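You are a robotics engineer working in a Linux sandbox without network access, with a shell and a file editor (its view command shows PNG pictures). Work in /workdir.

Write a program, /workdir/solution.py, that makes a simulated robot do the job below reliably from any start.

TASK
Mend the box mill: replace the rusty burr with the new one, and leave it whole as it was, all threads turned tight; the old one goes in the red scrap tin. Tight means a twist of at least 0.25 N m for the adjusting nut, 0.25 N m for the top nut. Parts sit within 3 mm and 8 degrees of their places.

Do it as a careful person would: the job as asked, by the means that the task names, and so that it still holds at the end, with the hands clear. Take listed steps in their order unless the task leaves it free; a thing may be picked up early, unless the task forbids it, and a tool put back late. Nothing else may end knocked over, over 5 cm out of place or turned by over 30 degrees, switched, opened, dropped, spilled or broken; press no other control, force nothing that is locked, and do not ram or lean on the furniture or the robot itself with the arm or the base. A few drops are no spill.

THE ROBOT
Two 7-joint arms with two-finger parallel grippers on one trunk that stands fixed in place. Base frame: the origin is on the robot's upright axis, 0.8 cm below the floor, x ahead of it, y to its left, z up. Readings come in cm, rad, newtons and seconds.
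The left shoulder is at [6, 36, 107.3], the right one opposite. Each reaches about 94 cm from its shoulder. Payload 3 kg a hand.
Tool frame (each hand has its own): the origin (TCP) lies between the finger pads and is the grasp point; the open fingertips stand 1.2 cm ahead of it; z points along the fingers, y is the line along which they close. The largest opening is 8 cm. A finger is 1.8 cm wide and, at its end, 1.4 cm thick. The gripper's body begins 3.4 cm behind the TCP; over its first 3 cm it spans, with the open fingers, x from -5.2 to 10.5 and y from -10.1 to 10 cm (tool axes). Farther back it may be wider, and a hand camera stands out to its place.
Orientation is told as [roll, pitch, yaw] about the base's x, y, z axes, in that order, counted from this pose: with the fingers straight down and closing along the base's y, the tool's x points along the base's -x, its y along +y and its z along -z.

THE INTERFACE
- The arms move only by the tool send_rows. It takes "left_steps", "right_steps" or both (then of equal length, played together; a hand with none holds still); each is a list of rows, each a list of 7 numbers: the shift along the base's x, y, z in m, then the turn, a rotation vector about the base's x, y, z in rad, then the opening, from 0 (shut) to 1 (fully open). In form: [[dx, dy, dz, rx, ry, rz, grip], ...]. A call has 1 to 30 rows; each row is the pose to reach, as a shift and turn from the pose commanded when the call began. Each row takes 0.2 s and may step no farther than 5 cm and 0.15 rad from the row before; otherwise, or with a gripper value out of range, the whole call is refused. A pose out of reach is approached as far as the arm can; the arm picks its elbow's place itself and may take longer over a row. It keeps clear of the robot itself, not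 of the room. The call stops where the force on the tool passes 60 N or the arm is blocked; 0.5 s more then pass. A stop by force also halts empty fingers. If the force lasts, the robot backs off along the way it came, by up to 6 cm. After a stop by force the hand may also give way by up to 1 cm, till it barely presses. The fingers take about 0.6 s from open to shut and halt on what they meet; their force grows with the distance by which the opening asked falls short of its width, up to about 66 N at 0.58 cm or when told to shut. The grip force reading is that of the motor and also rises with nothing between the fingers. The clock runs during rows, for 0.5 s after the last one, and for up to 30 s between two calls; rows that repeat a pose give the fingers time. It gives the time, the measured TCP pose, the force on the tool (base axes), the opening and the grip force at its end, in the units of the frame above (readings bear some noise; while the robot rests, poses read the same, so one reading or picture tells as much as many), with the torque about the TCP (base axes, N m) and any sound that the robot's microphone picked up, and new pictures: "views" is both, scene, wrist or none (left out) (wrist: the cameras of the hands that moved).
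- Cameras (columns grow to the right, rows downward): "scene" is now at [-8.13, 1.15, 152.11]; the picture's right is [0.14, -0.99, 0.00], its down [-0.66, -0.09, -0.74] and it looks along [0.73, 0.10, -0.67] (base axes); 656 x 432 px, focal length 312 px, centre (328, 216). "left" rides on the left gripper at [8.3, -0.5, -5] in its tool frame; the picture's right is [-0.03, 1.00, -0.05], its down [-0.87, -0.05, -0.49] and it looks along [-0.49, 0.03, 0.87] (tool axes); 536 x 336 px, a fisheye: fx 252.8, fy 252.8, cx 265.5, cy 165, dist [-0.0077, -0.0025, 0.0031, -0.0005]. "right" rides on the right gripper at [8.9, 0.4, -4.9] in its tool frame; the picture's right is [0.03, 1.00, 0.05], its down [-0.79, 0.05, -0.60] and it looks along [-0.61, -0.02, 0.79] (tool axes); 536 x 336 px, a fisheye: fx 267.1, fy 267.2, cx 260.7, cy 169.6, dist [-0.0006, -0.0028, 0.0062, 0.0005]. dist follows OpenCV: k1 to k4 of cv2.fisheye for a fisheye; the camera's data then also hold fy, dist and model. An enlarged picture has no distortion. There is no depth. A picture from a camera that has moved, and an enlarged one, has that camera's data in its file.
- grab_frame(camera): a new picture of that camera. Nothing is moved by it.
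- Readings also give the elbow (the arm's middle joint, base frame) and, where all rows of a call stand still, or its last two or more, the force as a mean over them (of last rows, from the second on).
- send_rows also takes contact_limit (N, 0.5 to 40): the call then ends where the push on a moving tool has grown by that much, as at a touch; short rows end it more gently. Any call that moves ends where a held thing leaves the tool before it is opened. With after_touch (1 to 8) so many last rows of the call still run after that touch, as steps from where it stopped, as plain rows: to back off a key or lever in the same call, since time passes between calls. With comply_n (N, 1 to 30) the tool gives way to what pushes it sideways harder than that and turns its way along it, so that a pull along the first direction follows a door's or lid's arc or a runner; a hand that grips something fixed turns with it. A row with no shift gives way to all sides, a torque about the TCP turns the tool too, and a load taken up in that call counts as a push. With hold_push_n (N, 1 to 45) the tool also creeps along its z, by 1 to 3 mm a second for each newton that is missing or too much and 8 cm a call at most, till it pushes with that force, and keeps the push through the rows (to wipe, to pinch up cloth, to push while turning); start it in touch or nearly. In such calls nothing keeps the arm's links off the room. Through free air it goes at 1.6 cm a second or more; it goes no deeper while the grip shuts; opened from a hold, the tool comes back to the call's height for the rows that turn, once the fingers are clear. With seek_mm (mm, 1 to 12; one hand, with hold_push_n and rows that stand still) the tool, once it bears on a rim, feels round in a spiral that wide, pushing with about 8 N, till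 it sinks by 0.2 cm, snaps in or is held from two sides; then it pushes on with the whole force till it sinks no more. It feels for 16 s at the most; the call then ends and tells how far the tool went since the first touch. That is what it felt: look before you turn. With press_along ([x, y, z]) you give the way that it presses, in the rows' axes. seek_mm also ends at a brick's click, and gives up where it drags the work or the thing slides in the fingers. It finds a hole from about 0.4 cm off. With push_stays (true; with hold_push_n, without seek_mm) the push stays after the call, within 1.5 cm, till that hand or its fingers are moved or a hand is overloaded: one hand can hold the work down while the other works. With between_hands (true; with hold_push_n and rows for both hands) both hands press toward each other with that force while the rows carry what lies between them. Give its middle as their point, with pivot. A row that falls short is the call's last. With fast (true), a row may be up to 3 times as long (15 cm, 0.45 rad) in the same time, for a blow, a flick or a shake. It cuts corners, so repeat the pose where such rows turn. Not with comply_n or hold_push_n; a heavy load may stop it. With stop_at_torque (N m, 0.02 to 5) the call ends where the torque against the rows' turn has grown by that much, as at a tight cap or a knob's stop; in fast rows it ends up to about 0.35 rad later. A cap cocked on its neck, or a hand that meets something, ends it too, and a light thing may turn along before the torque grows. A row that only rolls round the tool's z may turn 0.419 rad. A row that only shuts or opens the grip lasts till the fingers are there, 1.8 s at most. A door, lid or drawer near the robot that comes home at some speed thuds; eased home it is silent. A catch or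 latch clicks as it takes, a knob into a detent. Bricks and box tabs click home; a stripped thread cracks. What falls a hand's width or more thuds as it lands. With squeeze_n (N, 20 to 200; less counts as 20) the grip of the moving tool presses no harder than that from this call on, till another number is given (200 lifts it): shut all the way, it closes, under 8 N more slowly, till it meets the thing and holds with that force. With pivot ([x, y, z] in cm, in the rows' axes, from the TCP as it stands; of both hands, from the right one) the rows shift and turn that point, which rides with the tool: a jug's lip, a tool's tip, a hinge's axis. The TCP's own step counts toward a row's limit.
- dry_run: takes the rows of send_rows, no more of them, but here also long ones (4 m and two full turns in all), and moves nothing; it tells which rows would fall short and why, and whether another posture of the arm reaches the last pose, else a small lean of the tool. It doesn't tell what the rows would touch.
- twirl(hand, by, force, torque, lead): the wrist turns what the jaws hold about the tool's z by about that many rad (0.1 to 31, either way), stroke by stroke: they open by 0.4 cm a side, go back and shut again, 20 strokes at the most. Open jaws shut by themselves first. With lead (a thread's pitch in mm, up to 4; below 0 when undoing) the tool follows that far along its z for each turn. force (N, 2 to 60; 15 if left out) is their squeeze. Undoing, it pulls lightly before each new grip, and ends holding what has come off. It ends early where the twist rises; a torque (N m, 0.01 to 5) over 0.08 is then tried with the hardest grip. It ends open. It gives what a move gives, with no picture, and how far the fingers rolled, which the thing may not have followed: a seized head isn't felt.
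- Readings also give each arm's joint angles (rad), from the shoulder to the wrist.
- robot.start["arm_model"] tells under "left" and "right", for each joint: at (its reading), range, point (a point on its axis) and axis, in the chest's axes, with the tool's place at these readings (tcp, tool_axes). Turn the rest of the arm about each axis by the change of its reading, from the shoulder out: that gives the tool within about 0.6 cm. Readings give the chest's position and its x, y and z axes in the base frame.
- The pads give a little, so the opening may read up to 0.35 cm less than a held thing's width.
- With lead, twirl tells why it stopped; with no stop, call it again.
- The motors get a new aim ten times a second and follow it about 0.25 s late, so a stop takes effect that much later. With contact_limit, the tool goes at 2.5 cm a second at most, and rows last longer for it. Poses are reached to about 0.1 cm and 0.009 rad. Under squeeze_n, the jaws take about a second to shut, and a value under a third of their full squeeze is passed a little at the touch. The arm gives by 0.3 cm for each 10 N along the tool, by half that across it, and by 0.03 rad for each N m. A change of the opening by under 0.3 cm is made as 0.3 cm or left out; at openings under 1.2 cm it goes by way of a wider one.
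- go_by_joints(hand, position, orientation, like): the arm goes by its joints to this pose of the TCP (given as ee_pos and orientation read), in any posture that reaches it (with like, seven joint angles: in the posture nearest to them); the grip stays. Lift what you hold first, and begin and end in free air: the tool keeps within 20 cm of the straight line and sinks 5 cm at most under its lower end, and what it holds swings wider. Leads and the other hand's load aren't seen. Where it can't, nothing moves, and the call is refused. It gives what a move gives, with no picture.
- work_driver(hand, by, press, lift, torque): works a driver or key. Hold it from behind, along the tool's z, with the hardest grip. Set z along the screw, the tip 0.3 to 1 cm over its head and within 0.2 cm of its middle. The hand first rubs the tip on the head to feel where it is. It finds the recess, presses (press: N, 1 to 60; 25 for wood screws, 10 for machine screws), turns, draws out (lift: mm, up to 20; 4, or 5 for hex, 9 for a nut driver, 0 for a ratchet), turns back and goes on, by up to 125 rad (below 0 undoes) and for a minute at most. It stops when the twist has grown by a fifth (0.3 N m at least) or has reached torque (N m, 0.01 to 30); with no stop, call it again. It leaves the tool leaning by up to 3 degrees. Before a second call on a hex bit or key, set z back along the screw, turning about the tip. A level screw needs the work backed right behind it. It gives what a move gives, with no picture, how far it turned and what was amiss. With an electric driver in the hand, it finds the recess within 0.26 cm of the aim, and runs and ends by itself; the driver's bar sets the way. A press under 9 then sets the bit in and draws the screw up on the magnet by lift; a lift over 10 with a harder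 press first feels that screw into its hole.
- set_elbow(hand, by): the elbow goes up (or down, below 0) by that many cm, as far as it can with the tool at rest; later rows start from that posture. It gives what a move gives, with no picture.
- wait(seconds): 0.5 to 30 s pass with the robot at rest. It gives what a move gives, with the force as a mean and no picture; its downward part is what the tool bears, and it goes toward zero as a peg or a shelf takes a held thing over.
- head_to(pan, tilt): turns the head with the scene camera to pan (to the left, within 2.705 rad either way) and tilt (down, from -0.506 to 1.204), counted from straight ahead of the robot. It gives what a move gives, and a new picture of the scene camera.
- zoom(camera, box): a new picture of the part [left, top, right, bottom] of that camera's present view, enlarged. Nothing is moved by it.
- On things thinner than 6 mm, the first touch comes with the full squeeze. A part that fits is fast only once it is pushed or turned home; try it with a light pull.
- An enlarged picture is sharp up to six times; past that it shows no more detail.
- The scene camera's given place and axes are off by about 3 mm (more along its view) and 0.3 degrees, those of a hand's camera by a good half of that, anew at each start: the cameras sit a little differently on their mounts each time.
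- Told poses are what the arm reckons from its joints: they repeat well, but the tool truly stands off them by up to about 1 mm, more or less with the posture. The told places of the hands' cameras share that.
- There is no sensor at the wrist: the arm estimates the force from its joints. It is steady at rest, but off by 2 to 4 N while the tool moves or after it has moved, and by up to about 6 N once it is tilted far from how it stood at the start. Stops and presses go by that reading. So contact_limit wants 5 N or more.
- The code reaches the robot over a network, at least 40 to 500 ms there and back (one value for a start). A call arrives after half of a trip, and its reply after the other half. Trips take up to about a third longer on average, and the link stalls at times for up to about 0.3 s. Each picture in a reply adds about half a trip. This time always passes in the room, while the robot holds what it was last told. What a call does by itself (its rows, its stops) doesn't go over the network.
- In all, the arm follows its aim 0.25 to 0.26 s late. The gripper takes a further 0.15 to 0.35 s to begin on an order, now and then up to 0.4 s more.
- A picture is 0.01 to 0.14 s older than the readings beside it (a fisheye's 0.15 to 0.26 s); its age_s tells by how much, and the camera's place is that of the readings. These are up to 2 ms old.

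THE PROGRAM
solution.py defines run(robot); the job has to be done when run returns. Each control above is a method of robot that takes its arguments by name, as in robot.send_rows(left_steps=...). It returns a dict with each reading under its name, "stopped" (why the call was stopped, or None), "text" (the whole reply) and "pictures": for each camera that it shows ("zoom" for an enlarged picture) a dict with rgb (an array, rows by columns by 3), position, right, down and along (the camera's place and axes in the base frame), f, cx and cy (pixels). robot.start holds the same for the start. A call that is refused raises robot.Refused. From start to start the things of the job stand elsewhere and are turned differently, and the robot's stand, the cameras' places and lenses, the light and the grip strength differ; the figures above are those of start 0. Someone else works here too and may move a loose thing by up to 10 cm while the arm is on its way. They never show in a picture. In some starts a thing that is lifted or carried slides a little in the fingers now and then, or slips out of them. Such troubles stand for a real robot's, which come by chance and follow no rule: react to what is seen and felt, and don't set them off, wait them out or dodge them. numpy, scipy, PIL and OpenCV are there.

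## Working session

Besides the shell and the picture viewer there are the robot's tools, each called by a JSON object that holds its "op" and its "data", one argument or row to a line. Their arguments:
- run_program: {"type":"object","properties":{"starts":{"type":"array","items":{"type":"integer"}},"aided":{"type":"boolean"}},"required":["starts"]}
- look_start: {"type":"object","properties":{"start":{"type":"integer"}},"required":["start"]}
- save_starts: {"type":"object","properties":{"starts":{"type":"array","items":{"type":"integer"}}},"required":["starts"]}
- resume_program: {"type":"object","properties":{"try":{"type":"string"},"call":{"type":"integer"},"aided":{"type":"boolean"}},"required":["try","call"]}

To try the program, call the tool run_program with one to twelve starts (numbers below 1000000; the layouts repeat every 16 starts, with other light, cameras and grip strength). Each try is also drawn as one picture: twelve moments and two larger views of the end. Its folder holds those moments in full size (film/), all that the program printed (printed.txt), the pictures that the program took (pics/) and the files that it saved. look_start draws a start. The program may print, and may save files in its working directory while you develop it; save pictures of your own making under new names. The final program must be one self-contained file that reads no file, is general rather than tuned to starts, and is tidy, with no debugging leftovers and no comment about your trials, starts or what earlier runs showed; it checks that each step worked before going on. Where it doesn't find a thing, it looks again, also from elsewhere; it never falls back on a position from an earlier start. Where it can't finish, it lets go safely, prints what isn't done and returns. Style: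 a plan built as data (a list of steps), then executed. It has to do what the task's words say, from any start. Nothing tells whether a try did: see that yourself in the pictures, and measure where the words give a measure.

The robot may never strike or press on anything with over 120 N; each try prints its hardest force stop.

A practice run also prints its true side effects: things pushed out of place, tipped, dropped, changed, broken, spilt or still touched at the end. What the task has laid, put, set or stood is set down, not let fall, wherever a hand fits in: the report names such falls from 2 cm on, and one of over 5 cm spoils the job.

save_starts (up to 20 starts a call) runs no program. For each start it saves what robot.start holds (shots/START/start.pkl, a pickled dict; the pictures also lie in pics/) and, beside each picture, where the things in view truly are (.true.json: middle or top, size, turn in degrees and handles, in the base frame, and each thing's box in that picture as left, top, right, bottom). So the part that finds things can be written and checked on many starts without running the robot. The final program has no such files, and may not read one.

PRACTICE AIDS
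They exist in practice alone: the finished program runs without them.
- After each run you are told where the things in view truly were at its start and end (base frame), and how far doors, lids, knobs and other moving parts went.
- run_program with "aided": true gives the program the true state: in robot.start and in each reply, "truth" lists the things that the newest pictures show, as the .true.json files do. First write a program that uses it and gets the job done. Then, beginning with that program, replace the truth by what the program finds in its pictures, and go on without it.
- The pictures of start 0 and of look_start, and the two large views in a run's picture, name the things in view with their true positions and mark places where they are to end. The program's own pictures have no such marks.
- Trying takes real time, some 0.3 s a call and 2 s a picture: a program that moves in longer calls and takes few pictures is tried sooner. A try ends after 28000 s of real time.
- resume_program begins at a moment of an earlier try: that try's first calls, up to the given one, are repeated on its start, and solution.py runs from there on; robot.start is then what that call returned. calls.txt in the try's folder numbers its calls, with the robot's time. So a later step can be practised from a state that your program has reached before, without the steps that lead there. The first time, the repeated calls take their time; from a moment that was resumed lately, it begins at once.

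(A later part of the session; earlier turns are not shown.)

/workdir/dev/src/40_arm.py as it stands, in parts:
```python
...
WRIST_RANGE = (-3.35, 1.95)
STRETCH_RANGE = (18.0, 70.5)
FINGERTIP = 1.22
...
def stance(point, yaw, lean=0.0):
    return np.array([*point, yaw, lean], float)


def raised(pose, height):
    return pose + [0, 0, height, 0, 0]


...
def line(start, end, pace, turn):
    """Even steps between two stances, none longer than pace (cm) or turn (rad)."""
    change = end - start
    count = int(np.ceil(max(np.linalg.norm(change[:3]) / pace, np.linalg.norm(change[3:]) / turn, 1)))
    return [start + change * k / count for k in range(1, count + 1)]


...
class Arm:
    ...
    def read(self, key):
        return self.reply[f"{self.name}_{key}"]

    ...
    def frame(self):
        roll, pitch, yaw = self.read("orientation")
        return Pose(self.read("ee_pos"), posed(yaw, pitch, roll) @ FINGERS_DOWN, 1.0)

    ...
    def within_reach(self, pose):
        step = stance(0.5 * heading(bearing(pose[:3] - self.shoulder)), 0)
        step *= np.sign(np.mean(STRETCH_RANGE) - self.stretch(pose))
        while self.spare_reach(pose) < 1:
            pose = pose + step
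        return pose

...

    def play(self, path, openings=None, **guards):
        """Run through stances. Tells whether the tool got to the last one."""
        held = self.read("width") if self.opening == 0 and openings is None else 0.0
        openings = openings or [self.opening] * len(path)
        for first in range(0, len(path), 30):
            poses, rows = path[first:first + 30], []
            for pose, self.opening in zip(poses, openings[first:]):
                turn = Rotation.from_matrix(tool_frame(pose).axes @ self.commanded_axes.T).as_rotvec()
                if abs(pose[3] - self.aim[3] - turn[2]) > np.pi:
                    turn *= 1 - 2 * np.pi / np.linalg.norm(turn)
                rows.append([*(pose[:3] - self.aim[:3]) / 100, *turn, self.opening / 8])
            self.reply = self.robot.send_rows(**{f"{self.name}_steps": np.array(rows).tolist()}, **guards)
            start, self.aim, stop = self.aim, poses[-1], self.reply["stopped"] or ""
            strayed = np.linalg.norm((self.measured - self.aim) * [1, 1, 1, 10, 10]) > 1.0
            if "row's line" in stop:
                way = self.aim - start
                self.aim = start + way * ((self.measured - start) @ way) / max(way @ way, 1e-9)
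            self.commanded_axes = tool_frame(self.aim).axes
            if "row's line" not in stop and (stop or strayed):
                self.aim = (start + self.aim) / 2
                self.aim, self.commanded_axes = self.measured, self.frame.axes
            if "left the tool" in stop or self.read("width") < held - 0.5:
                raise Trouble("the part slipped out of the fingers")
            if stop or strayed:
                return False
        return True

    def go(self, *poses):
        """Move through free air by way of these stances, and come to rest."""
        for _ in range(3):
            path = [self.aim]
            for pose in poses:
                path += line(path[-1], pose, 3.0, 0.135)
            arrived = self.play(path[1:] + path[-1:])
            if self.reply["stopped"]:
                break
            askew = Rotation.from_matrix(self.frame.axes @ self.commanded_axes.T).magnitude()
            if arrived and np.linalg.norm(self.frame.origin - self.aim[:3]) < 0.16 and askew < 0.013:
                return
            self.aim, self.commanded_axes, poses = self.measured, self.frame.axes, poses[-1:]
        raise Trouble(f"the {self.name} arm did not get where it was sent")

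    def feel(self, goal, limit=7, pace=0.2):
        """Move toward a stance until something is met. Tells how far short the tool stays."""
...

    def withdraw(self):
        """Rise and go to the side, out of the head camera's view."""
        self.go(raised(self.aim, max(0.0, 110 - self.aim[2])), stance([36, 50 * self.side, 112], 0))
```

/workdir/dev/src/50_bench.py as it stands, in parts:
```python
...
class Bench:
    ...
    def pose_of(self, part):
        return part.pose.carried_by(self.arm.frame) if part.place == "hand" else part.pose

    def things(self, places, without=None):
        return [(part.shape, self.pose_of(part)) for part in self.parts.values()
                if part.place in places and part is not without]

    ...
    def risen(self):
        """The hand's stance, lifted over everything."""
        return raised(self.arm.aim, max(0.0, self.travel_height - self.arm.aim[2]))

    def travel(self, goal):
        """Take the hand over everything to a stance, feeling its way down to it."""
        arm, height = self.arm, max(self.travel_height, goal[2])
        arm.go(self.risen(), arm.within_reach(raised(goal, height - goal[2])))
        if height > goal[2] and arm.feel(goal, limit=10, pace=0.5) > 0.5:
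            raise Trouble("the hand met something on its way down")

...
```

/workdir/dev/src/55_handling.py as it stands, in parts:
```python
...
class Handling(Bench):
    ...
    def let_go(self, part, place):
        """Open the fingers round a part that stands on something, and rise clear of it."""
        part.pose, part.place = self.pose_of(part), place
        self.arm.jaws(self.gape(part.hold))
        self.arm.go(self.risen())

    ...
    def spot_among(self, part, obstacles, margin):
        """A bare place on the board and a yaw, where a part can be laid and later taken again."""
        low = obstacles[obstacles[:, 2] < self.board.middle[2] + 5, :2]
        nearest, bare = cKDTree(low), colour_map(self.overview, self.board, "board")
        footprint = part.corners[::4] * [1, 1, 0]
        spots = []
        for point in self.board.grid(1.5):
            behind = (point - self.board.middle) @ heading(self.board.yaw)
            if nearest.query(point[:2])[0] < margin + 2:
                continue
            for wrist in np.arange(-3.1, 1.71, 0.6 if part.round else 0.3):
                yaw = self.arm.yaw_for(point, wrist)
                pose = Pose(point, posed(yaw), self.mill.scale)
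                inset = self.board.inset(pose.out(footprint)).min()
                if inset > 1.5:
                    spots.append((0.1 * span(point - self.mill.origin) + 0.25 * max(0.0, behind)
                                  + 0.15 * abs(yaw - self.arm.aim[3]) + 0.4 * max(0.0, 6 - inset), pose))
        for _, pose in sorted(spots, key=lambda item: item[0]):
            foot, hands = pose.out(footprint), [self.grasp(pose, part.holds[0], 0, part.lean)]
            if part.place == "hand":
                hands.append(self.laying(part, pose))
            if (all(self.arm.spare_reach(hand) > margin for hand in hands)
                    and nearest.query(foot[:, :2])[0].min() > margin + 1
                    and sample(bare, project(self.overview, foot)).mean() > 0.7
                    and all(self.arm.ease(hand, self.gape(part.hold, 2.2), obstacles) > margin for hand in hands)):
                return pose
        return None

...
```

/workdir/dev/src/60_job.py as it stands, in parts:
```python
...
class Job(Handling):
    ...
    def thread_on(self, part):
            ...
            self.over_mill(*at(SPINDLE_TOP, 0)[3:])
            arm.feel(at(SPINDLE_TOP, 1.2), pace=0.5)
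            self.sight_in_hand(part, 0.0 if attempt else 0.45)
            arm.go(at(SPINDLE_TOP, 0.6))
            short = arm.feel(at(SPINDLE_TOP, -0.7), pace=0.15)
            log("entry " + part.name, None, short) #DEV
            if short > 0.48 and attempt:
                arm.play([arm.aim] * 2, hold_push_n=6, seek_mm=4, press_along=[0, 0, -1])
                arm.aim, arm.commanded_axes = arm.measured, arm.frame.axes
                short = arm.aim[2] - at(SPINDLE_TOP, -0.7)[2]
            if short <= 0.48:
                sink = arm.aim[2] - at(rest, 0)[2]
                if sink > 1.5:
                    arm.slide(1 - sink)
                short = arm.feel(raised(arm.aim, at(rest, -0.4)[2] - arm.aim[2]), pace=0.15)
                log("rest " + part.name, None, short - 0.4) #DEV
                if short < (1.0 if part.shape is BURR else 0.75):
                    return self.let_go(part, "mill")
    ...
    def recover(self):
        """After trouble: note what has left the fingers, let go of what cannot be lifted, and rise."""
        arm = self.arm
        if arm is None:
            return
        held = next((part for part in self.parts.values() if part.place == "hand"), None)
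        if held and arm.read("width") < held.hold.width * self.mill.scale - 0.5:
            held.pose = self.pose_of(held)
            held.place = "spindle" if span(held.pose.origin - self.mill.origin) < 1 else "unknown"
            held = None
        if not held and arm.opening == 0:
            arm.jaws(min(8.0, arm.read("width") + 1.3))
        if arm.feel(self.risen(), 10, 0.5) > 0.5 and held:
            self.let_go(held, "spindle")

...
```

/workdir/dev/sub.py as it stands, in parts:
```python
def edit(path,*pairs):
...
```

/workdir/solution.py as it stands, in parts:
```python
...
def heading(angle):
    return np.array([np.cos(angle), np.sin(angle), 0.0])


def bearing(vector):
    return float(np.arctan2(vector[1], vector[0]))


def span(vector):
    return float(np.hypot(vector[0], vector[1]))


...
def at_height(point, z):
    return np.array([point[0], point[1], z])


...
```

View /workdir/runs/025_start0/film.png

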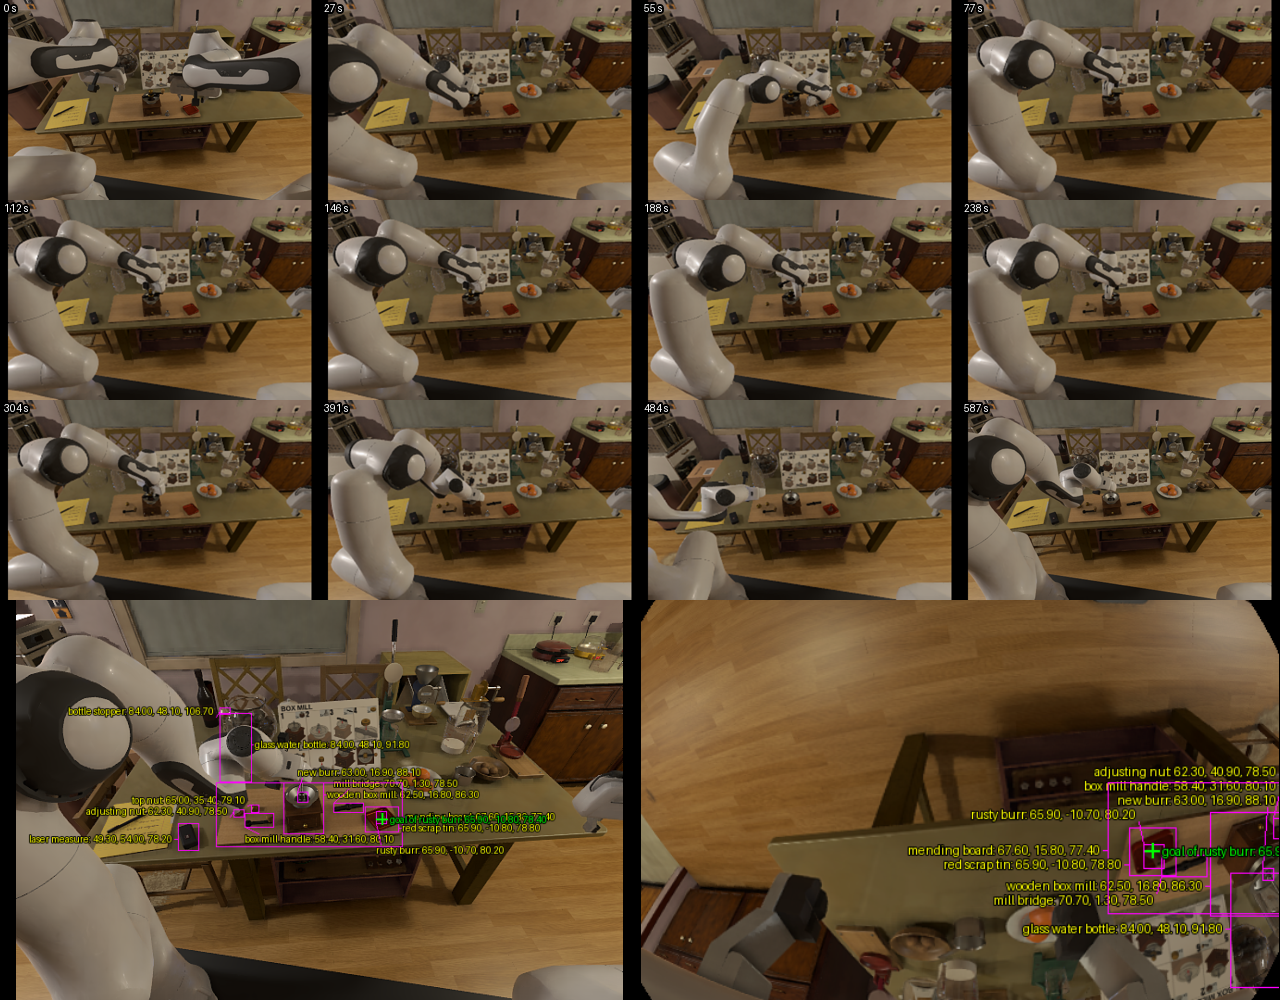

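```bash
cd /workdir/dev && python3 - <<'E'
from sub import edit
edit('src/40_arm.py',
"STRETCH_RANGE = (18.0, 70.5)", "STRETCH_RANGE = (22.0, 70.5)",
'''    def withdraw(self):
        """Rise and go to the side, out of the head camera's view."""
        self.go(raised(self.aim, max(0.0, 110 - self.aim[2])), stance([36, 50 * self.side, 112], 0))
''','''    def unwind(self):
        """If the shoulder has wound itself up to its stops, take a natural posture high over the work."""
        if np.abs(self.read("joint angles")[:3]).max() > 2.65:
            outward = bearing(self.aim[:3] - self.shoulder)
            pose = stance(at_height(self.shoulder + 57 * heading(outward), 115), outward)
            self.play(line(self.aim, pose, 3.0, 0.135))
            self.reply = self.robot.go_by_joints(
                hand=self.name, position=pose[:3].tolist(), orientation=[0.0, 0.0, float(outward)],
                like=[float(-self.side * outward), 0.2, 0.0, 1.7, 0.0, 1.2, 0.0])
            self.aim = pose
            self.start_afresh()

    def withdraw(self):
        """Rise and go to the side, out of the head camera's view."""
        self.unwind()
        high = self.within_reach(raised(self.aim, max(0.0, 110 - self.aim[2])))
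        self.go(high, stance([36, 50 * self.side, 112], 0))
''',
'''    def play(self, path''','''    def start_afresh(self):
        """Count on from where the tool truly is."""
        self.aim, self.commanded_axes = self.measured, self.frame.axes

    def play(self, path''',
'''                self.aim, self.commanded_axes = self.measured, self.frame.axes
            if "left''','''                self.start_afresh()
            if "left''',
'''            self.aim, self.commanded_axes, poses = self.measured, self.frame.axes, poses[-1:]
''','''            self.start_afresh()
            poses = poses[-1:]
''')
edit('src/60_job.py','''                arm.aim, arm.commanded_axes = arm.measured, arm.frame.axes
''','''                arm.start_afresh()
''',
'''        if arm.feel(self.risen(), 10, 0.5) > 0.5 and held:
            self.let_go(held, "spindle")''','''        if arm.feel(self.risen(), 10, 0.5) > 0.5 and held and self.on_spindle(held):
            self.let_go(held, "spindle")''',
'''            held.pose = self.pose_of(held)
            held.place = "spindle" if span(held.pose.origin - self.mill.origin) < 1 else "unknown"
''','''            held.pose, held.place = self.pose_of(held), "spindle" if self.on_spindle(held) else "unknown"
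''')
edit('src/50_bench.py','''        arm.go(self.risen(), arm.within_reach(raised(goal, height - goal[2])))
''','''        arm.unwind()
        over = arm.within_reach(raised(goal, height - goal[2]))
        arm.go(self.risen(), *map(arm.within_reach, line(self.risen(), over, 2.99, 0.134)))
''','''    def things(self, places''','''    def on_spindle(self, part):
        return span(self.pose_of(part).origin - self.mill.origin) < 1

    def things(self, places''')
edit('src/55_handling.py','''                                  + 0.15 * abs(yaw - self.arm.aim[3]) + 0.4 * max(0.0, 6 - inset), pose))
''','''                                  + 0.15 * abs(yaw - self.arm.aim[3]) + 0.4 * max(0.0, 6 - inset)
                                  + 3 * part.lean * np.cos(wrist) ** 2, pose))
''')
E
cd .. && cat dev/src/*.py > solution.py && python3 -c "import solution" && python3 dev/t_plan.py 0 3 5 9 10 12 14 15
```

```text
0 l -16.2 [  8. -19.]i13 [-8. 16.]i6 [ 11. -15.]i9 [ 1. 19.]i10 burr [ -4. -12.] [4.91 1.   0.  ] [True, False, True, True] 6.0
3 r 3.1 [-15. -16.]i5 [  2. -21.]i5 [ -7. -14.]i12 [ -2. -25.]i8 burr [-11.  -9.] [3.14 0.68 1.  ] [True, True, True, True] 5.8
5 l -22.2 [  3. -22.]i5 [ 10. -14.]i14 [-4. 22.]i8 [ 1. 16.]i11 burr [  4. -16.] [5.11 0.68 1.  ] [True, True, True, True] 5.7
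9 l -9.1 [-5. 22.]i9 [ -2. -17.]i14 [-11.  20.]i8 [-3. 18.]i12 burr [ -5. -12.] [4.52 0.68 1.  ] [True, True, True, True] 4.6
10 l -23.5 [-7. 13.]i8 [  6. -17.]i14 [-12.  14.]i5 [  1. -22.]i8 burr [  3. -12.] [4.91 0.68 1.  ] [True, True, True, True] 4.2
12 l -4.8 [-4. 22.]i7 [ -3. -17.]i8 [-6. 15.]i6 [ 2. 17.]i13 burr [ -9. -20.] [4.32 0.68 1.  ] [True, True, True, True] 4.5
14 l -3.5 [-6. 16.]i7 [ 1. 19.]i5 [-10.  20.]i4 [ -2. -17.]i10 burr [-11. -25.] [4.12 0.68 1.  ] [True, True, True, True] 4.6
15 l -0.3 [-8. 15.]i8 [-2. 18.]i6 [-11.  20.]i5 [ -7. -15.]i11 burr [-15.  -8.] [4.52 0.68 1.  ] [True, True, True, True] 4.6Traceback (most recent call last):
  File "<stdin>", line 2, in <module>
  File "/workdir/dev/sub.py", line 2, in edit
    path='/workdir/dev/src/'+path; s=open(path).read()
                                     ~~~~^^^^^^
FileNotFoundError: [Errno 2] No such file or directory: '/workdir/dev/src/src/40_arm.py'
```

```bash
cd /workdir/dev && python3 - <<'E'
from sub import edit
edit('40_arm.py',
"STRETCH_RANGE = (18.0, 70.5)", "STRETCH_RANGE = (22.0, 70.5)",
'''    def withdraw(self):
        """Rise and go to the side, out of the head camera's view."""
        self.go(raised(self.aim, max(0.0, 110 - self.aim[2])), stance([36, 50 * self.side, 112], 0))
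''','''    def unwind(self):
        """If the shoulder has wound itself up to its stops, take a natural posture high over the work."""
        if np.abs(self.read("joint angles")[:3]).max() > 2.65:
            outward = bearing(self.aim[:3] - self.shoulder)
            pose = stance(at_height(self.shoulder + 57 * heading(outward), 115), outward)
            self.play(line(self.aim, pose, 3.0, 0.135))
            self.reply = self.robot.go_by_joints(
                hand=self.name, position=pose[:3].tolist(), orientation=[0.0, 0.0, float(outward)],
                like=[float(-self.side * outward), 0.2, 0.0, 1.7, 0.0, 1.2, 0.0])
            self.aim = pose
            self.start_afresh()

    def withdraw(self):
        """Rise and go to the side, out of the head camera's view."""
        self.unwind()
        high = self.within_reach(raised(self.aim, max(0.0, 110 - self.aim[2])))
        self.go(high, stance([36, 50 * self.side, 112], 0))
''',
'''    def play(self, path''','''    def start_afresh(self):
        """Count on from where the tool truly is."""
        self.aim, self.commanded_axes = self.measured, self.frame.axes

    def play(self, path''',
'''                self.aim, self.commanded_axes = self.measured, self.frame.axes
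            if "left''','''                self.start_afresh()
            if "left''',
'''            self.aim, self.commanded_axes, poses = self.measured, self.frame.axes, poses[-1:]
''','''            self.start_afresh()
            poses = poses[-1:]
''')
edit('60_job.py','''                arm.aim, arm.commanded_axes = arm.measured, arm.frame.axes
''','''                arm.start_afresh()
''',
'''        if arm.feel(self.risen(), 10, 0.5) > 0.5 and held:
            self.let_go(held, "spindle")''','''        if arm.feel(self.risen(), 10, 0.5) > 0.5 and held and self.on_spindle(held):
            self.let_go(held, "spindle")''',
'''            held.pose = self.pose_of(held)
            held.place = "spindle" if span(held.pose.origin - self.mill.origin) < 1 else "unknown"
''','''            held.pose, held.place = self.pose_of(held), "spindle" if self.on_spindle(held) else "unknown"
''')
edit('50_bench.py','''        arm.go(self.risen(), arm.within_reach(raised(goal, height - goal[2])))
''','''        arm.unwind()
        over = arm.within_reach(raised(goal, height - goal[2]))
        arm.go(self.risen(), *map(arm.within_reach, line(self.risen(), over, 2.99, 0.134)))
''','''    def things(self, places''','''    def on_spindle(self, part):
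        return span(self.pose_of(part).origin - self.mill.origin) < 1

    def things(self, places''')
edit('55_handling.py','''                                  + 0.15 * abs(yaw - self.arm.aim[3]) + 0.4 * max(0.0, 6 - inset), pose))
''','''                                  + 0.15 * abs(yaw - self.arm.aim[3]) + 0.4 * max(0.0, 6 - inset)
                                  + 3 * part.lean * np.cos(wrist) ** 2, pose))
''')
E
cd .. && cat dev/src/*.py > solution.py && python3 -c "import solution" && python3 dev/t_plan.py 0 3 5 9 10 12 14 15; sed -n 108,125p dev/src/50_bench.py
```

```text
0 l -16.2 [  8. -19.]i13 [-8. 16.]i6 [ 11. -15.]i9 [ 1. 19.]i10 burr [ -4. -12.] [4.91 1.   0.  ] [True, False, True, True] 6.2
3 r 3.1 [-15. -16.]i5 [  2. -21.]i5 [ -7. -14.]i12 [ -2. -25.]i8 burr [-11.  -9.] [3.14 0.68 1.  ] [True, True, True, True] 6.0
5 l -22.2 [  3. -22.]i5 [ 10. -14.]i14 [-4. 22.]i8 [ 1. 16.]i11 burr [  4. -16.] [5.11 0.68 1.  ] [True, True, True, True] 5.7
9 l -9.1 [-5. 22.]i9 [ -2. -17.]i14 [-11.  20.]i8 [-3. 18.]i12 burr [ -5. -12.] [4.52 0.68 1.  ] [True, True, True, True] 4.7
10 l -21.0 [-7. 13.]i8 [  6. -17.]i14 [-12.  14.]i5 [  1. -22.]i8 burr [  3. -12.] [4.91 0.68 1.  ] [True, True, True, True] 4.3
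12 l -4.8 [-4. 22.]i7 [ -3. -17.]i8 [-6. 15.]i6 [ 2. 17.]i13 burr [ -9. -20.] [4.32 0.68 1.  ] [True, True, True, True] 4.7
14 l -3.5 [-6. 16.]i7 [ 1. 19.]i5 [-10.  20.]i4 [ -2. -17.]i10 burr [-11. -25.] [4.12 0.68 1.  ] [True, True, True, True] 4.8
15 l -0.3 [-8. 15.]i8 [-2. 18.]i6 [-11.  20.]i5 [ -7. -15.]i11 burr [-15.  -8.] [4.52 0.68 1.  ] [True, True, True, True] 4.8

    def in_tin(self, point, margin=0.0):
        return bool(self.tin) and np.abs(self.tin.into(point)[:2]).max() < TIN_HALF - margin

    def under(self, point):
        """The point of the tin's floor, the board or the table that lies under a point."""
        step = TIN_FLOOR * self.in_tin(point) - BOARD_THICKNESS * (self.board.inset(point) < -0.3)
        return at_height(point, self.board.middle[2] + step)

    def pose_of(self, part):
        return part.pose.carried_by(self.arm.frame) if part.place == "hand" else part.pose

    def on_spindle(self, part):
        return span(self.pose_of(part).origin - self.mill.origin) < 1

    def things(self, places, without=None):
        return [(part.shape, self.pose_of(part)) for part in self.parts.values()
                if part.place in places and part is not without]
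```

View /workdir/pics/m.png

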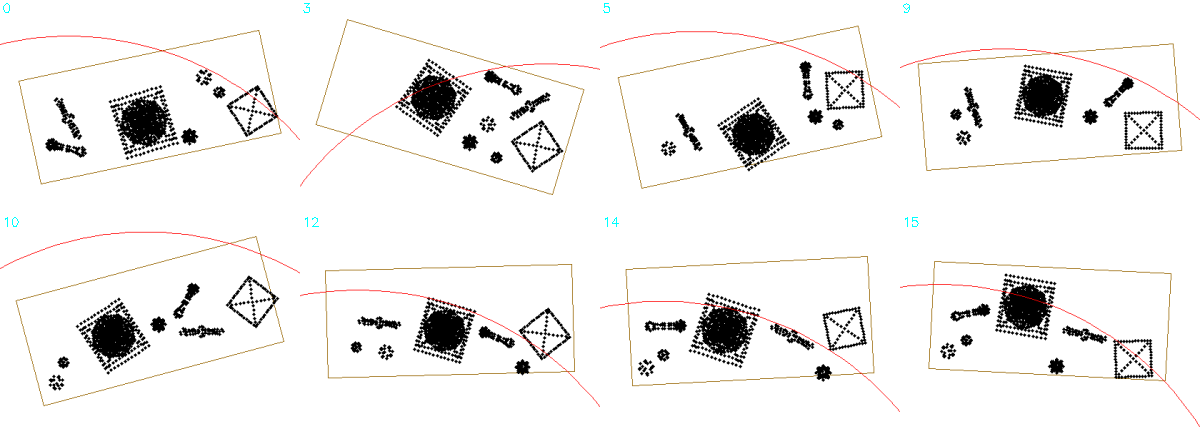

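```bash
cd /workdir && cat dev/src/*.py > solution.py && python3 -c "import solution" && grep -c "def unwind" solution.py
```

```text
1
```

{"op": "run_program", "data": {
  "starts": [0,3,5,9,12,14,15],
  "aided": true
}}

```text
start 0: the program ran to its end; ended at 740 s after 296 calls; force stops 0; side effects: none; picture: runs/026_start0/film.png
truly, at the start (base frame, cm): wooden box mill middle [62.5, 16.7, 86.3], turned -73.0 degrees; new burr middle [59.4, 5.3, 79.8], turned 20.0 degrees; mill bridge middle [63.0, 16.9, 90.5], turned -73.0 degrees; box mill handle middle [64.2, 12.9, 93.8], turned -73.0 degrees; adjusting nut middle [63.0, 16.9, 91.5], turned -73.0 degrees; top nut middle [63.0, 16.9, 94.8], turned 178.0 degrees; rusty burr middle [63.0, 16.9, 88.1], turned -73.0 degrees; red scrap tin top [65.9, -10.7, 78.4], turned 123.0 degrees; measure button middle [47.8, 52.8, 79.8], slid to -0.0 (shut 0.0, open 0.3); laser measure middle [49.3, 54.0, 78.2], turned 38.0 degrees; red scrap tin middle [65.9, -10.7, 78.8], turned 33.0 degrees
truly, at the end (base frame, cm): wooden box mill middle [62.5, 16.7, 86.3], turned -73.0 degrees; new burr middle [62.9, 16.9, 88.1], turned -90.0 degrees; mill bridge middle [62.9, 16.8, 90.5], turned -72.0 degrees; box mill handle middle [56.2, 35.0, 79.3], turned -70.0 degrees; adjusting nut middle [62.9, 16.9, 91.5], turned 149.0 degrees; top nut middle [65.1, 35.3, 79.1], turned -69.0 degrees; rusty burr middle [65.9, -10.7, 80.2], turned -95.0 degrees; red scrap tin top [65.9, -10.7, 78.4], turned 123.0 degrees; measure button middle [47.8, 52.8, 79.8], slid to -0.0 (shut 0.0, open 0.3); laser measure middle [49.3, 54.0, 78.2], turned 38.0 degrees
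truly, parts that move: measure button slides from 0 (shut) to 3 (open) mm: -0 at the start, -0 to -0 on the way, -0 at the end; wire bail turns from 0 (shut) to 115 (open) degrees: 0 at the start, 0 to 0.1 on the way, 0.1 at the end
take off the handle: the part slipped out of the fingers
take off the adjusting nut: the part slipped out of the fingers
take off the bridge: the part slipped out of the fingers
The adjusting nut took a twist of 0.67 N m.
put on the handle: the hand cannot get at the handle
put on the handle: the hand cannot get at the handle
put on the handle: the hand cannot get at the handle
put on the handle: the hand cannot get at the handle
put on the handle: the hand cannot get at the handle
put on the handle: the hand cannot get at the handle
put on the handle: the hand cannot get at the handle
Not done: put on the handle; point the handle as it was; put on the top nut; tighten the top nut; see that the mill stands as it did; see that the rusty burr is still in the tin; let go and take the hand away
t 740 calls 296 zooms 46 real 1456 cpu 47

start 3: the program ran to its end; ended at 1134 s after 423 calls; force stops 0; side effects: none; picture: runs/026_start3/film.png
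truly, at the start (base frame, cm): wooden box mill middle [79.7, -5.8, 84.4], turned -125.0 degrees; new burr middle [65.0, -16.6, 78.1], turned -160.0 degrees; mill bridge middle [80.1, -6.0, 88.4], turned -125.0 degrees; box mill handle middle [77.8, -9.2, 91.7], turned -125.0 degrees; adjusting nut middle [80.1, -6.0, 89.4], turned -125.0 degrees; top nut middle [80.1, -6.0, 92.3], turned -77.0 degrees; rusty burr middle [80.1, -6.0, 86.1], turned -125.0 degrees; red scrap tin top [64.0, -33.7, 76.8], turned -146.0 degrees; red scrap tin middle [64.0, -33.7, 77.2], turned 124.0 degrees; measure button middle [81.3, 27.8, 78.4], slid to -0.0 (shut 0.0, open 0.3); orange half middle [72.2, -57.4, 77.9], turned 42.0 degrees; laser measure middle [83.1, 28.6, 76.7], turned 23.0 degrees; bottle stopper middle [103.5, 10.7, 107.7], turned 48.0 degrees
truly, at the end (base frame, cm): wooden box mill middle [76.0, -7.3, 84.4], turned -126.0 degrees; new burr middle [76.4, -7.6, 86.1], turned -158.0 degrees; mill bridge middle [76.4, -7.6, 88.4], turned -125.0 degrees; box mill handle middle [74.1, -10.6, 91.9], turned -127.0 degrees; adjusting nut middle [76.4, -7.6, 89.4], turned 161.0 degrees; top nut middle [76.4, -7.6, 92.2], turned 72.0 degrees; rusty burr middle [64.0, -33.7, 78.5], turned -144.0 degrees; red scrap tin top [64.0, -33.7, 76.8], turned -146.0 degrees
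truly, parts that move: measure button slides from 0 (shut) to 3 (open) mm: -0 at the start, -0 to -0 on the way, -0 at the end
The adjusting nut took a twist of 0.57 N m.
The top nut took a twist of 0.38 N m.
The mill is mended.
t 1133 calls 423 zooms 60 real 2351 cpu 46

start 5: the program ran to its end; ended at 944 s after 399 calls; force stops 0; side effects: none; picture: runs/026_start5/film.png
truly, at the start (base frame, cm): wooden box mill middle [58.4, 21.3, 83.9], turned -56.0 degrees; new burr middle [63.2, 5.7, 77.9], turned -10.0 degrees; mill bridge middle [58.7, 21.5, 87.7], turned -56.0 degrees; box mill handle middle [60.7, 18.6, 91.0], turned -56.0 degrees; adjusting nut middle [58.7, 21.5, 88.6], turned -56.0 degrees; top nut middle [58.7, 21.5, 91.3], turned 19.0 degrees; rusty burr middle [58.7, 21.5, 85.5], turned -56.0 degrees; red scrap tin top [70.0, -1.8, 76.7], turned 93.0 degrees; red scrap tin middle [70.0, -1.8, 77.2], turned 3.0 degrees; mending board middle [65.7, 22.4, 75.8], turned -78.0 degrees
truly, at the end (base frame, cm): wooden box mill middle [58.5, 21.3, 83.9], turned -57.0 degrees; new burr middle [58.9, 21.6, 85.5], turned -122.0 degrees; mill bridge middle [58.9, 21.5, 87.7], turned -57.0 degrees; box mill handle middle [60.8, 18.6, 91.0], turned -57.0 degrees; adjusting nut middle [58.9, 21.5, 88.6], turned 173.0 degrees; top nut middle [58.9, 21.5, 91.2], turned -122.0 degrees; rusty burr middle [70.2, -1.8, 78.4], turned -2.0 degrees; red scrap tin top [70.1, -1.8, 76.7], turned 93.0 degrees; measure button middle [54.6, 60.2, 78.0], slid to -0.0 (shut 0.0, open 0.3); laser measure middle [56.0, 61.2, 76.5], turned 36.0 degrees
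truly, parts that move: measure button slides from 0 (shut) to 3 (open) mm: -0 at the start, -0 to -0 on the way, -0 at the end; wire bail turns from 0 (shut) to 115 (open) degrees: 0 at the start, 0 to 0 on the way, 0 at the end
The adjusting nut took a twist of 0.55 N m.
The top nut took a twist of 0.34 N m.
The mill is mended.
t 944 calls 399 zooms 58 real 2001 cpu 43

start 9: the program ran to its end; ended at 843 s after 346 calls; force stops 0; side effects: none; picture: runs/026_start9/film.png
truly, at the start (base frame, cm): wooden box mill middle [72.6, 25.9, 84.4], turned -101.0 degrees; new burr middle [67.7, 13.8, 78.5], turned -73.0 degrees; mill bridge middle [73.0, 25.9, 88.0], turned -101.0 degrees; box mill handle middle [72.3, 22.4, 91.3], turned -101.0 degrees; adjusting nut middle [73.0, 25.9, 88.9], turned -101.0 degrees; top nut middle [73.0, 25.9, 91.6], turned -101.0 degrees; rusty burr middle [73.0, 25.9, 85.9], turned -101.0 degrees; red scrap tin top [64.2, 0.3, 77.3], turned 1.0 degrees; red scrap tin middle [64.2, 0.3, 77.7], turned -89.0 degrees; measure button middle [60.1, 61.7, 78.7], slid to -0.0 (shut 0.0, open 0.3); laser measure middle [61.9, 61.5, 77.1], turned -4.0 degrees; mending board middle [70.6, 23.4, 76.3], turned -86.0 degrees
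truly, at the end (base frame, cm): wooden box mill middle [72.4, 26.0, 84.4], turned -108.0 degrees; new burr middle [72.8, 25.9, 85.9], turned -169.0 degrees; mill bridge middle [72.8, 25.9, 88.0], turned -108.0 degrees; box mill handle middle [71.9, 22.5, 91.3], turned -106.0 degrees; adjusting nut middle [72.8, 25.9, 88.9], turned -153.0 degrees; top nut middle [72.8, 25.9, 91.6], turned 160.0 degrees; rusty burr middle [64.2, 0.3, 78.9], turned -112.0 degrees; red scrap tin top [64.2, 0.3, 77.3], turned 1.0 degrees; measure button middle [60.1, 61.7, 78.7], slid to -0.0 (shut 0.0, open 0.3); laser measure middle [61.9, 61.5, 77.1], turned -4.0 degrees
truly, parts that move: measure button slides from 0 (shut) to 3 (open) mm: -0 at the start, -0 to -0 on the way, -0 at the end
The adjusting nut took a twist of 0.44 N m.
The top nut took a twist of 0.53 N m.
The mill is mended.
t 843 calls 346 zooms 52 real 1752 cpu 37

start 12: the program ran to its end; ended at 965 s after 362 calls; force stops 0; side effects: none; picture: runs/026_start12/film.png
truly, at the start (base frame, cm): wooden box mill middle [74.2, 14.0, 84.7], turned -106.0 degrees; new burr middle [65.2, -6.0, 78.8], turned -121.0 degrees; mill bridge middle [74.6, 13.9, 88.4], turned -106.0 degrees; box mill handle middle [73.6, 10.4, 91.5], turned -106.0 degrees; adjusting nut middle [74.6, 13.9, 89.3], turned -106.0 degrees; top nut middle [74.6, 13.9, 92.2], turned 50.0 degrees; rusty burr middle [74.6, 13.9, 86.3], turned -106.0 degrees; red scrap tin top [73.7, -11.7, 77.6], turned 128.0 degrees; red scrap tin middle [73.7, -11.7, 78.0], turned 38.0 degrees
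truly, at the end (base frame, cm): wooden box mill middle [74.4, 14.1, 84.7], turned -107.0 degrees; new burr middle [74.8, 14.0, 86.3], turned -120.0 degrees; mill bridge middle [74.8, 14.0, 88.4], turned -106.0 degrees; box mill handle middle [73.8, 10.6, 91.7], turned -106.0 degrees; adjusting nut middle [74.8, 14.0, 89.3], turned 122.0 degrees; top nut middle [74.8, 14.0, 92.0], turned 123.0 degrees; rusty burr middle [73.8, -11.8, 79.2], turned -123.0 degrees; red scrap tin top [73.7, -11.8, 77.6], turned 128.0 degrees; measure button middle [62.7, 54.9, 78.8], slid to -0.0 (shut 0.0, open 0.3); laser measure middle [64.0, 56.0, 77.4], turned 43.0 degrees
truly, parts that move: measure button slides from 0 (shut) to 3 (open) mm: -0 at the start, -0 to -0 on the way, -0 at the end; wire bail turns from 0 (shut) to 115 (open) degrees: 0 at the start, 0 to 0 on the way, 0 at the end
put in the new burr: the part slipped out of the fingers
put on the bridge: the part slipped out of the fingers
The adjusting nut took a twist of 0.66 N m.
The top nut took a twist of 0.73 N m.
The mill is mended.
t 965 calls 362 zooms 57 real 1832 cpu 42

start 14: the program ran to its end; ended at 928 s after 358 calls; force stops 0; side effects: none; picture: runs/026_start14/film.png
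truly, at the start (base frame, cm): wooden box mill middle [77.1, 20.4, 84.8], turned -108.0 degrees; new burr middle [66.7, -4.9, 78.2], turned 167.0 degrees; mill bridge middle [77.5, 20.2, 89.0], turned -108.0 degrees; box mill handle middle [76.3, 16.4, 92.7], turned -108.0 degrees; adjusting nut middle [77.5, 20.2, 90.0], turned -108.0 degrees; top nut middle [77.5, 20.2, 93.0], turned -108.0 degrees; rusty burr middle [77.5, 20.2, 86.6], turned -108.0 degrees; red scrap tin top [77.9, -10.3, 76.8], turned -169.0 degrees
truly, at the end (base frame, cm): wooden box mill middle [77.0, 20.4, 84.8], turned -108.0 degrees; new burr middle [77.4, 20.2, 86.6], turned -174.0 degrees; mill bridge middle [77.5, 20.3, 89.0], turned -107.0 degrees; box mill handle middle [76.5, 16.4, 92.7], turned -106.0 degrees; adjusting nut middle [77.5, 20.2, 90.0], turned -83.0 degrees; top nut middle [77.5, 20.2, 93.0], turned -123.0 degrees; rusty burr middle [77.9, -10.3, 78.6], turned -135.0 degrees; red scrap tin top [77.9, -10.3, 76.8], turned -169.0 degrees; measure button middle [63.4, 57.5, 78.1], slid to -0.0 (shut 0.0, open 0.3)
truly, parts that move: measure button slides from 0 (shut) to 3 (open) mm: -0 at the start, -0 to -0 on the way, -0 at the end; wire bail turns from 0 (shut) to 115 (open) degrees: 0 at the start, 0 to 0 on the way, 0 at the end
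The adjusting nut took a twist of 0.77 N m.
put on the top nut: the part slipped out of the fingers
The top nut took a twist of 0.57 N m.
The mill is mended.
t 928 calls 358 zooms 53 real 1863 cpu 37

start 15: the program ran to its end; ended at 792 s after 339 calls; force stops 0; side effects: none; picture: runs/026_start15/film.png
truly, at the start (base frame, cm): wooden box mill middle [78.8, 14.1, 85.5], turned -100.0 degrees; new burr middle [64.1, 6.1, 79.3], turned -138.0 degrees; mill bridge middle [79.2, 14.0, 89.4], turned -100.0 degrees; box mill handle middle [78.5, 10.3, 92.8], turned -100.0 degrees; adjusting nut middle [79.2, 14.0, 90.3], turned -100.0 degrees; top nut middle [79.2, 14.0, 93.2], turned 102.0 degrees; rusty burr middle [79.2, 14.0, 87.2], turned -100.0 degrees; red scrap tin top [66.0, -13.4, 78.0], turned -88.0 degrees; measure button middle [68.2, 49.5, 79.4], slid to -0.0 (shut 0.0, open 0.3); laser measure middle [69.9, 50.1, 77.8], turned 20.0 degrees; red scrap tin middle [66.0, -13.4, 78.4], turned -178.0 degrees; wire bail middle [101.4, 33.6, 106.8], turned to 0.0 degrees (shut 0.0, open 115.0); bottle stopper middle [101.4, 33.6, 107.3], turned 13.0 degrees; orange half middle [85.6, -37.1, 79.1], turned 44.0 degrees
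truly, at the end (base frame, cm): wooden box mill middle [78.6, 14.1, 85.5], turned -100.0 degrees; new burr middle [79.0, 14.1, 87.2], turned -124.0 degrees; mill bridge middle [79.0, 14.1, 89.4], turned -100.0 degrees; box mill handle middle [78.5, 10.4, 92.9], turned -99.0 degrees; adjusting nut middle [79.1, 14.1, 90.3], turned -35.0 degrees; top nut middle [79.1, 14.1, 93.1], turned -25.0 degrees; rusty burr middle [66.0, -13.5, 79.7], turned -122.0 degrees; red scrap tin top [66.0, -13.4, 78.0], turned -88.0 degrees
truly, parts that move: measure button slides from 0 (shut) to 3 (open) mm: -0 at the start, -0 to -0 on the way, -0 at the end; wire bail turns from 0 (shut) to 115 (open) degrees: 0 at the start, 0 to 0 on the way, 0 at the end
The adjusting nut took a twist of 0.66 N m.
The top nut took a twist of 0.56 N m.
The mill is mended.
t 792 calls 339 zooms 52 real 1591 cpu 38
```

```bash
cd /workdir; for s in 0 12 14; do echo == $s; grep -B3 -A0 'TROUBLE the part' runs/026_start$s/log.txt | cut -c1-330; done; grep -v '^    ' runs/026_start0/log.txt | sed -n '/== take off the handle/,/== put the rusty/p' | cut -c1-200
```

```text
== 0
[77 t192 z15] stands | 0.81
    78 t195.5 n9 p[58.16, 32.26, 99.89] d[-0.02  0.06  0.02] o[0.002, 0.0, -1.323] F[-0.4, -0.9, -0.5] Tz-0.02 w1.19 q7 -1.248 e[ 15  35 139] {} 
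    79 t199.5 n30 p[58.18, 32.21, 91.22] d[-0.    0.01  6.29] o[0.0, 0.0, -1.323] F[-0.8, -0.5, 1.4] Tz0.04 w0.0 q7 -1.23 e[ 19  36 137] {'contact_limit': 10} STOP heard: thud stopped in row 18 (left hand): the held thing left the tool; the commanded pose is now the measured one
[79 t200 z15] TROUBLE the part slipped out of the fingers / take off the handle true [55.6, 35.0, 79.4] [77.4, 81.4] tilt 78 | 
--
[118 t324 z20] stands | 0.85
    119 t327.3 n11 p[62.3, 40.96, 99.87] d[-0.01  0.05 -0.  ] o[-0.002, 0.0, 1.192] F[1.1, -1.3, 0.7] Tz-0.1 w3.52 q7 1.103 e[ 18  37 138] {} 
    120 t333.1 n30 p[62.33, 40.91, 86.77] d[ 0.02 -0.    1.5 ] o[0.0, 0.0, 1.183] F[1.1, 0.1, 0.9] Tz0.1 w0.0 q7 1.087 e[ 25  37 134] {'contact_limit': 10} STOP stopped in row 27 (left hand): the held thing left the tool; the commanded pose is now the measured one
[120 t333 z20] TROUBLE the part slipped out of the fingers / take off the adjusting nut true [62.3, 40.9, 78.5] [78.0, 79.1] tilt 0 | 
--
    131 t363.0 n22 p[63.78, 13.98, 91.35] d[ 0.02  0.04 -0.03] o[0.004, 0.002, -1.277] F[0.5, -0.4, 1.9] Tz0.14 w3.0 q7 -0.785 e[ 26  32 133] {'contact_limit': 7} 
    132 t364.4 n2 p[63.78, 13.98, 91.37] d[ 0.02  0.04 -0.01] o[0.004, 0.003, -1.276] F[0.3, -0.4, 2.1] Tz0.17 w1.65 q7 -0.784 e[ 26  32 133] {'squeeze_n': 200} 
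    133 t366.7 n15 p[63.75, 13.95, 94.97] d[-0.01  0.01 -2.11] o[0.004, 0.002, -1.278] F[0.9, -1.6, 0.5] Tz0.02 w0.0 q7 -0.803 e[ 24  32 134] {'contact_limit': 9} STOP stopped in row 10 (left hand): the held thing left the tool; the commanded pose is now the measured one
[133 t367 z23] TROUBLE the part slipped out of the fingers / take off the bridge true [62.9, 16.9, 90.5] [90.0, 91.0] tilt 0 | 
== 12
    161 t470.1 n10 p[65.23, -6.05, 80.45] d[ 0.03 -0.03 -0.05] o[0.0, 0.682, 2.747] F[1.9, -0.2, 0.7] Tz0.22 w3.6 q7 -1.389 e[ 30  20 122] {'contact_limit': 7} 
    162 t472.0 n2 p[65.24, -6.04, 80.48] d[ 0.04 -0.02 -0.02] o[0.0, 0.682, 2.747] F[2.0, -0.2, 0.9] Tz0.23 w1.43 q7 -1.391 e[ 30  20 122] {'squeeze_n': 200} 
    163 t473.6 n2 p[65.19, -6.01, 83.5] d[-0.01  0.01  0.  ] o[0.002, 0.682, 2.748] F[1.6, -2.2, -0.4] Tz0.09 w0.0 q7 -1.534 e[ 30  21 124] {} STOP stopped in row 2 (left hand): the held thing left the tool; the commanded pose is now the measured one
[163 t474 z25] TROUBLE the part slipped out of the fingers / put in the new burr true [65.1, -6.0, 78.8] [77.2, 80.4] tilt 0 | 
--
    194 t548.4 n10 p[73.21, 29.32, 78.66] d[ 0.02 -0.   -0.02] o[0.002, 0.002, -1.958] F[0.7, 0.3, -0.2] Tz0.29 w3.67 q7 -1.721 e[ 34  37 124] {'contact_limit': 7} 
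    195 t550.1 n2 p[73.21, 29.32, 78.66] d[ 0.02 -0.   -0.02] o[0.0, 0.002, -1.958] F[1.0, 0.2, -0.1] Tz0.28 w1.46 q7 -1.721 e[ 34  37 124] {'squeeze_n': 200} 
    196 t551.4 n2 p[73.13, 29.33, 81.65] d[-0.06  0.01 -0.03] o[0.002, 0.002, -1.958] F[0.8, 0.1, 0.2] Tz-0.01 w0.0 q7 -1.728 e[ 33  37 125] {} STOP stopped in row 2 (left hand): the held thing left the tool; the commanded pose is now the measured one
[196 t551 z31] TROUBLE the part slipped out of the fingers / put on the bridge true [74.2, 31.6, 77.7] [77.2, 78.1] tilt 0 | 
== 14
    287 t741.1 n2 p[73.37, 36.14, 77.86] d[ 0.01 -0.01 -0.01] o[0.0, 0.002, -1.73] F[1.7, 0.2, 0.1] Tz-0.09 w2.42 q7 -1.599 e[ 34  39 123] {'squeeze_n': 200} 
    288 t742.2 n2 p[73.3, 36.16, 80.86] d[-0.06  0.01 -0.01] o[0.0, 0.002, -1.73] F[2.0, -1.1, -0.5] Tz-0.05 w2.42 q7 -1.606 e[ 33  39 125] {} 
    289 t743.4 n14 p[73.36, 36.19, 89.05] d[-4.1  15.95 -9.34] o[-0.002, 0.002, -1.73] F[-0.5, 0.1, 0.7] Tz-0.03 w0.0 q7 -1.625 e[ 30  39 129] {} STOP stopped in row 3 (left hand): the held thing left the tool; the commanded pose is now the measured one
[289 t743 z43] TROUBLE the part slipped out of the fingers / put on the top nut true [73.3, 36.2, 77.5] [76.4, 78.7] tilt 0 | 
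[69 t176 z13] == take off the handle | 
[71 t179 z14] mill sup 0.79 yaw -72.1 tilt 0.0 err [-0.08 -0.09  0.03] true yaw -73.0 tilt 0 | 0.85
[71 t179 z14] on mill handle sup 0.47 yaw -71.0 tilt 0.5 err [-0.18  0.1   0.45] true yaw -71.0 tilt 8 | 
[71 t179 z14] on mill handle sup 0.61 yaw -70.9 tilt 6.9 err [-0.07 -0.11 -0.19] true yaw -71.0 tilt 8 | 
[77 t192 z15] stands | 0.81
[79 t200 z15] TROUBLE the part slipped out of the fingers / take off the handle true [55.6, 35.0, 79.4] [77.4, 81.4] tilt 78 | 
[81 t205 z15] == take off the handle | 
[83 t210 z16] spots | [ 0.34 58.94 36.04] [ 0.53 48.82 49.5 ] [ 0.59 56.27 35.11]
[85 t222 z17] on board handle sup 0.56 yaw -70.6 tilt 79.7 err [0.02 0.18 0.08] true yaw -70.0 tilt 76 | 0.71 [0.56 0.4  0.34 0.26]
[85 t222 z17] == take off the adjusting nut | 
[87 t230 z18] mill sup 0.81 yaw -72.3 tilt 0.0 err [-0.07 -0.02  0.03] true yaw -73.0 tilt 0 | 0.87
[98 t249 z18] twists | [ 0.1   0.15  0.01 -0.    0.02 -0.05 -0.01] 5.93 65.3 3.52 [-53. -70.]
[99 t249 z19] follow | -73.43 -73.0
[116 t321 z19] pull adjusting nut true [62.9, 16.9, 92.7] [92.2, 93.3] tilt 0 | -0.9
[118 t324 z20] stands | 0.85
[120 t333 z20] TROUBLE the part slipped out of the fingers / take off the adjusting nut true [62.3, 40.9, 78.5] [78.0, 79.1] tilt 0 | 
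[122 t341 z20] == take off the adjusting nut | 
[125 t349 z21] spots | [ 0.87 62.22 40.95]
[127 t351 z22] on board adjusting nut sup 0.89 yaw -180.0 tilt 0.0 err [-0.03  0.07  0.03] true yaw 140.0 tilt 0 | 1.0 [0.89 0.43 0.23 0.35]
[127 t351 z22] == take off the bridge | 
[129 t355 z23] mill sup 0.77 yaw -73.5 tilt 0.0 err [-0.07  0.04  0.03] true yaw -73.0 tilt 0 | 0.82
[133 t367 z23] TROUBLE the part slipped out of the fingers / take off the bridge true [62.9, 16.9, 90.5] [90.0, 91.0] tilt 0 | 
[135 t370 z23] == take off the bridge | 
[137 t372 z24] mill sup 0.73 yaw -71.8 tilt 0.0 err [-0.08  0.    0.03] true yaw -73.0 tilt 0 | 0.75
[142 t385 z25] stands | 0.86
[147 t401 z25] set down bridge true [70.8, 1.3, 78.5] [78.0, 79.0] tilt 0 | -0.07
[149 t405 z25] == put the rusty burr in the scrap tin | 
```

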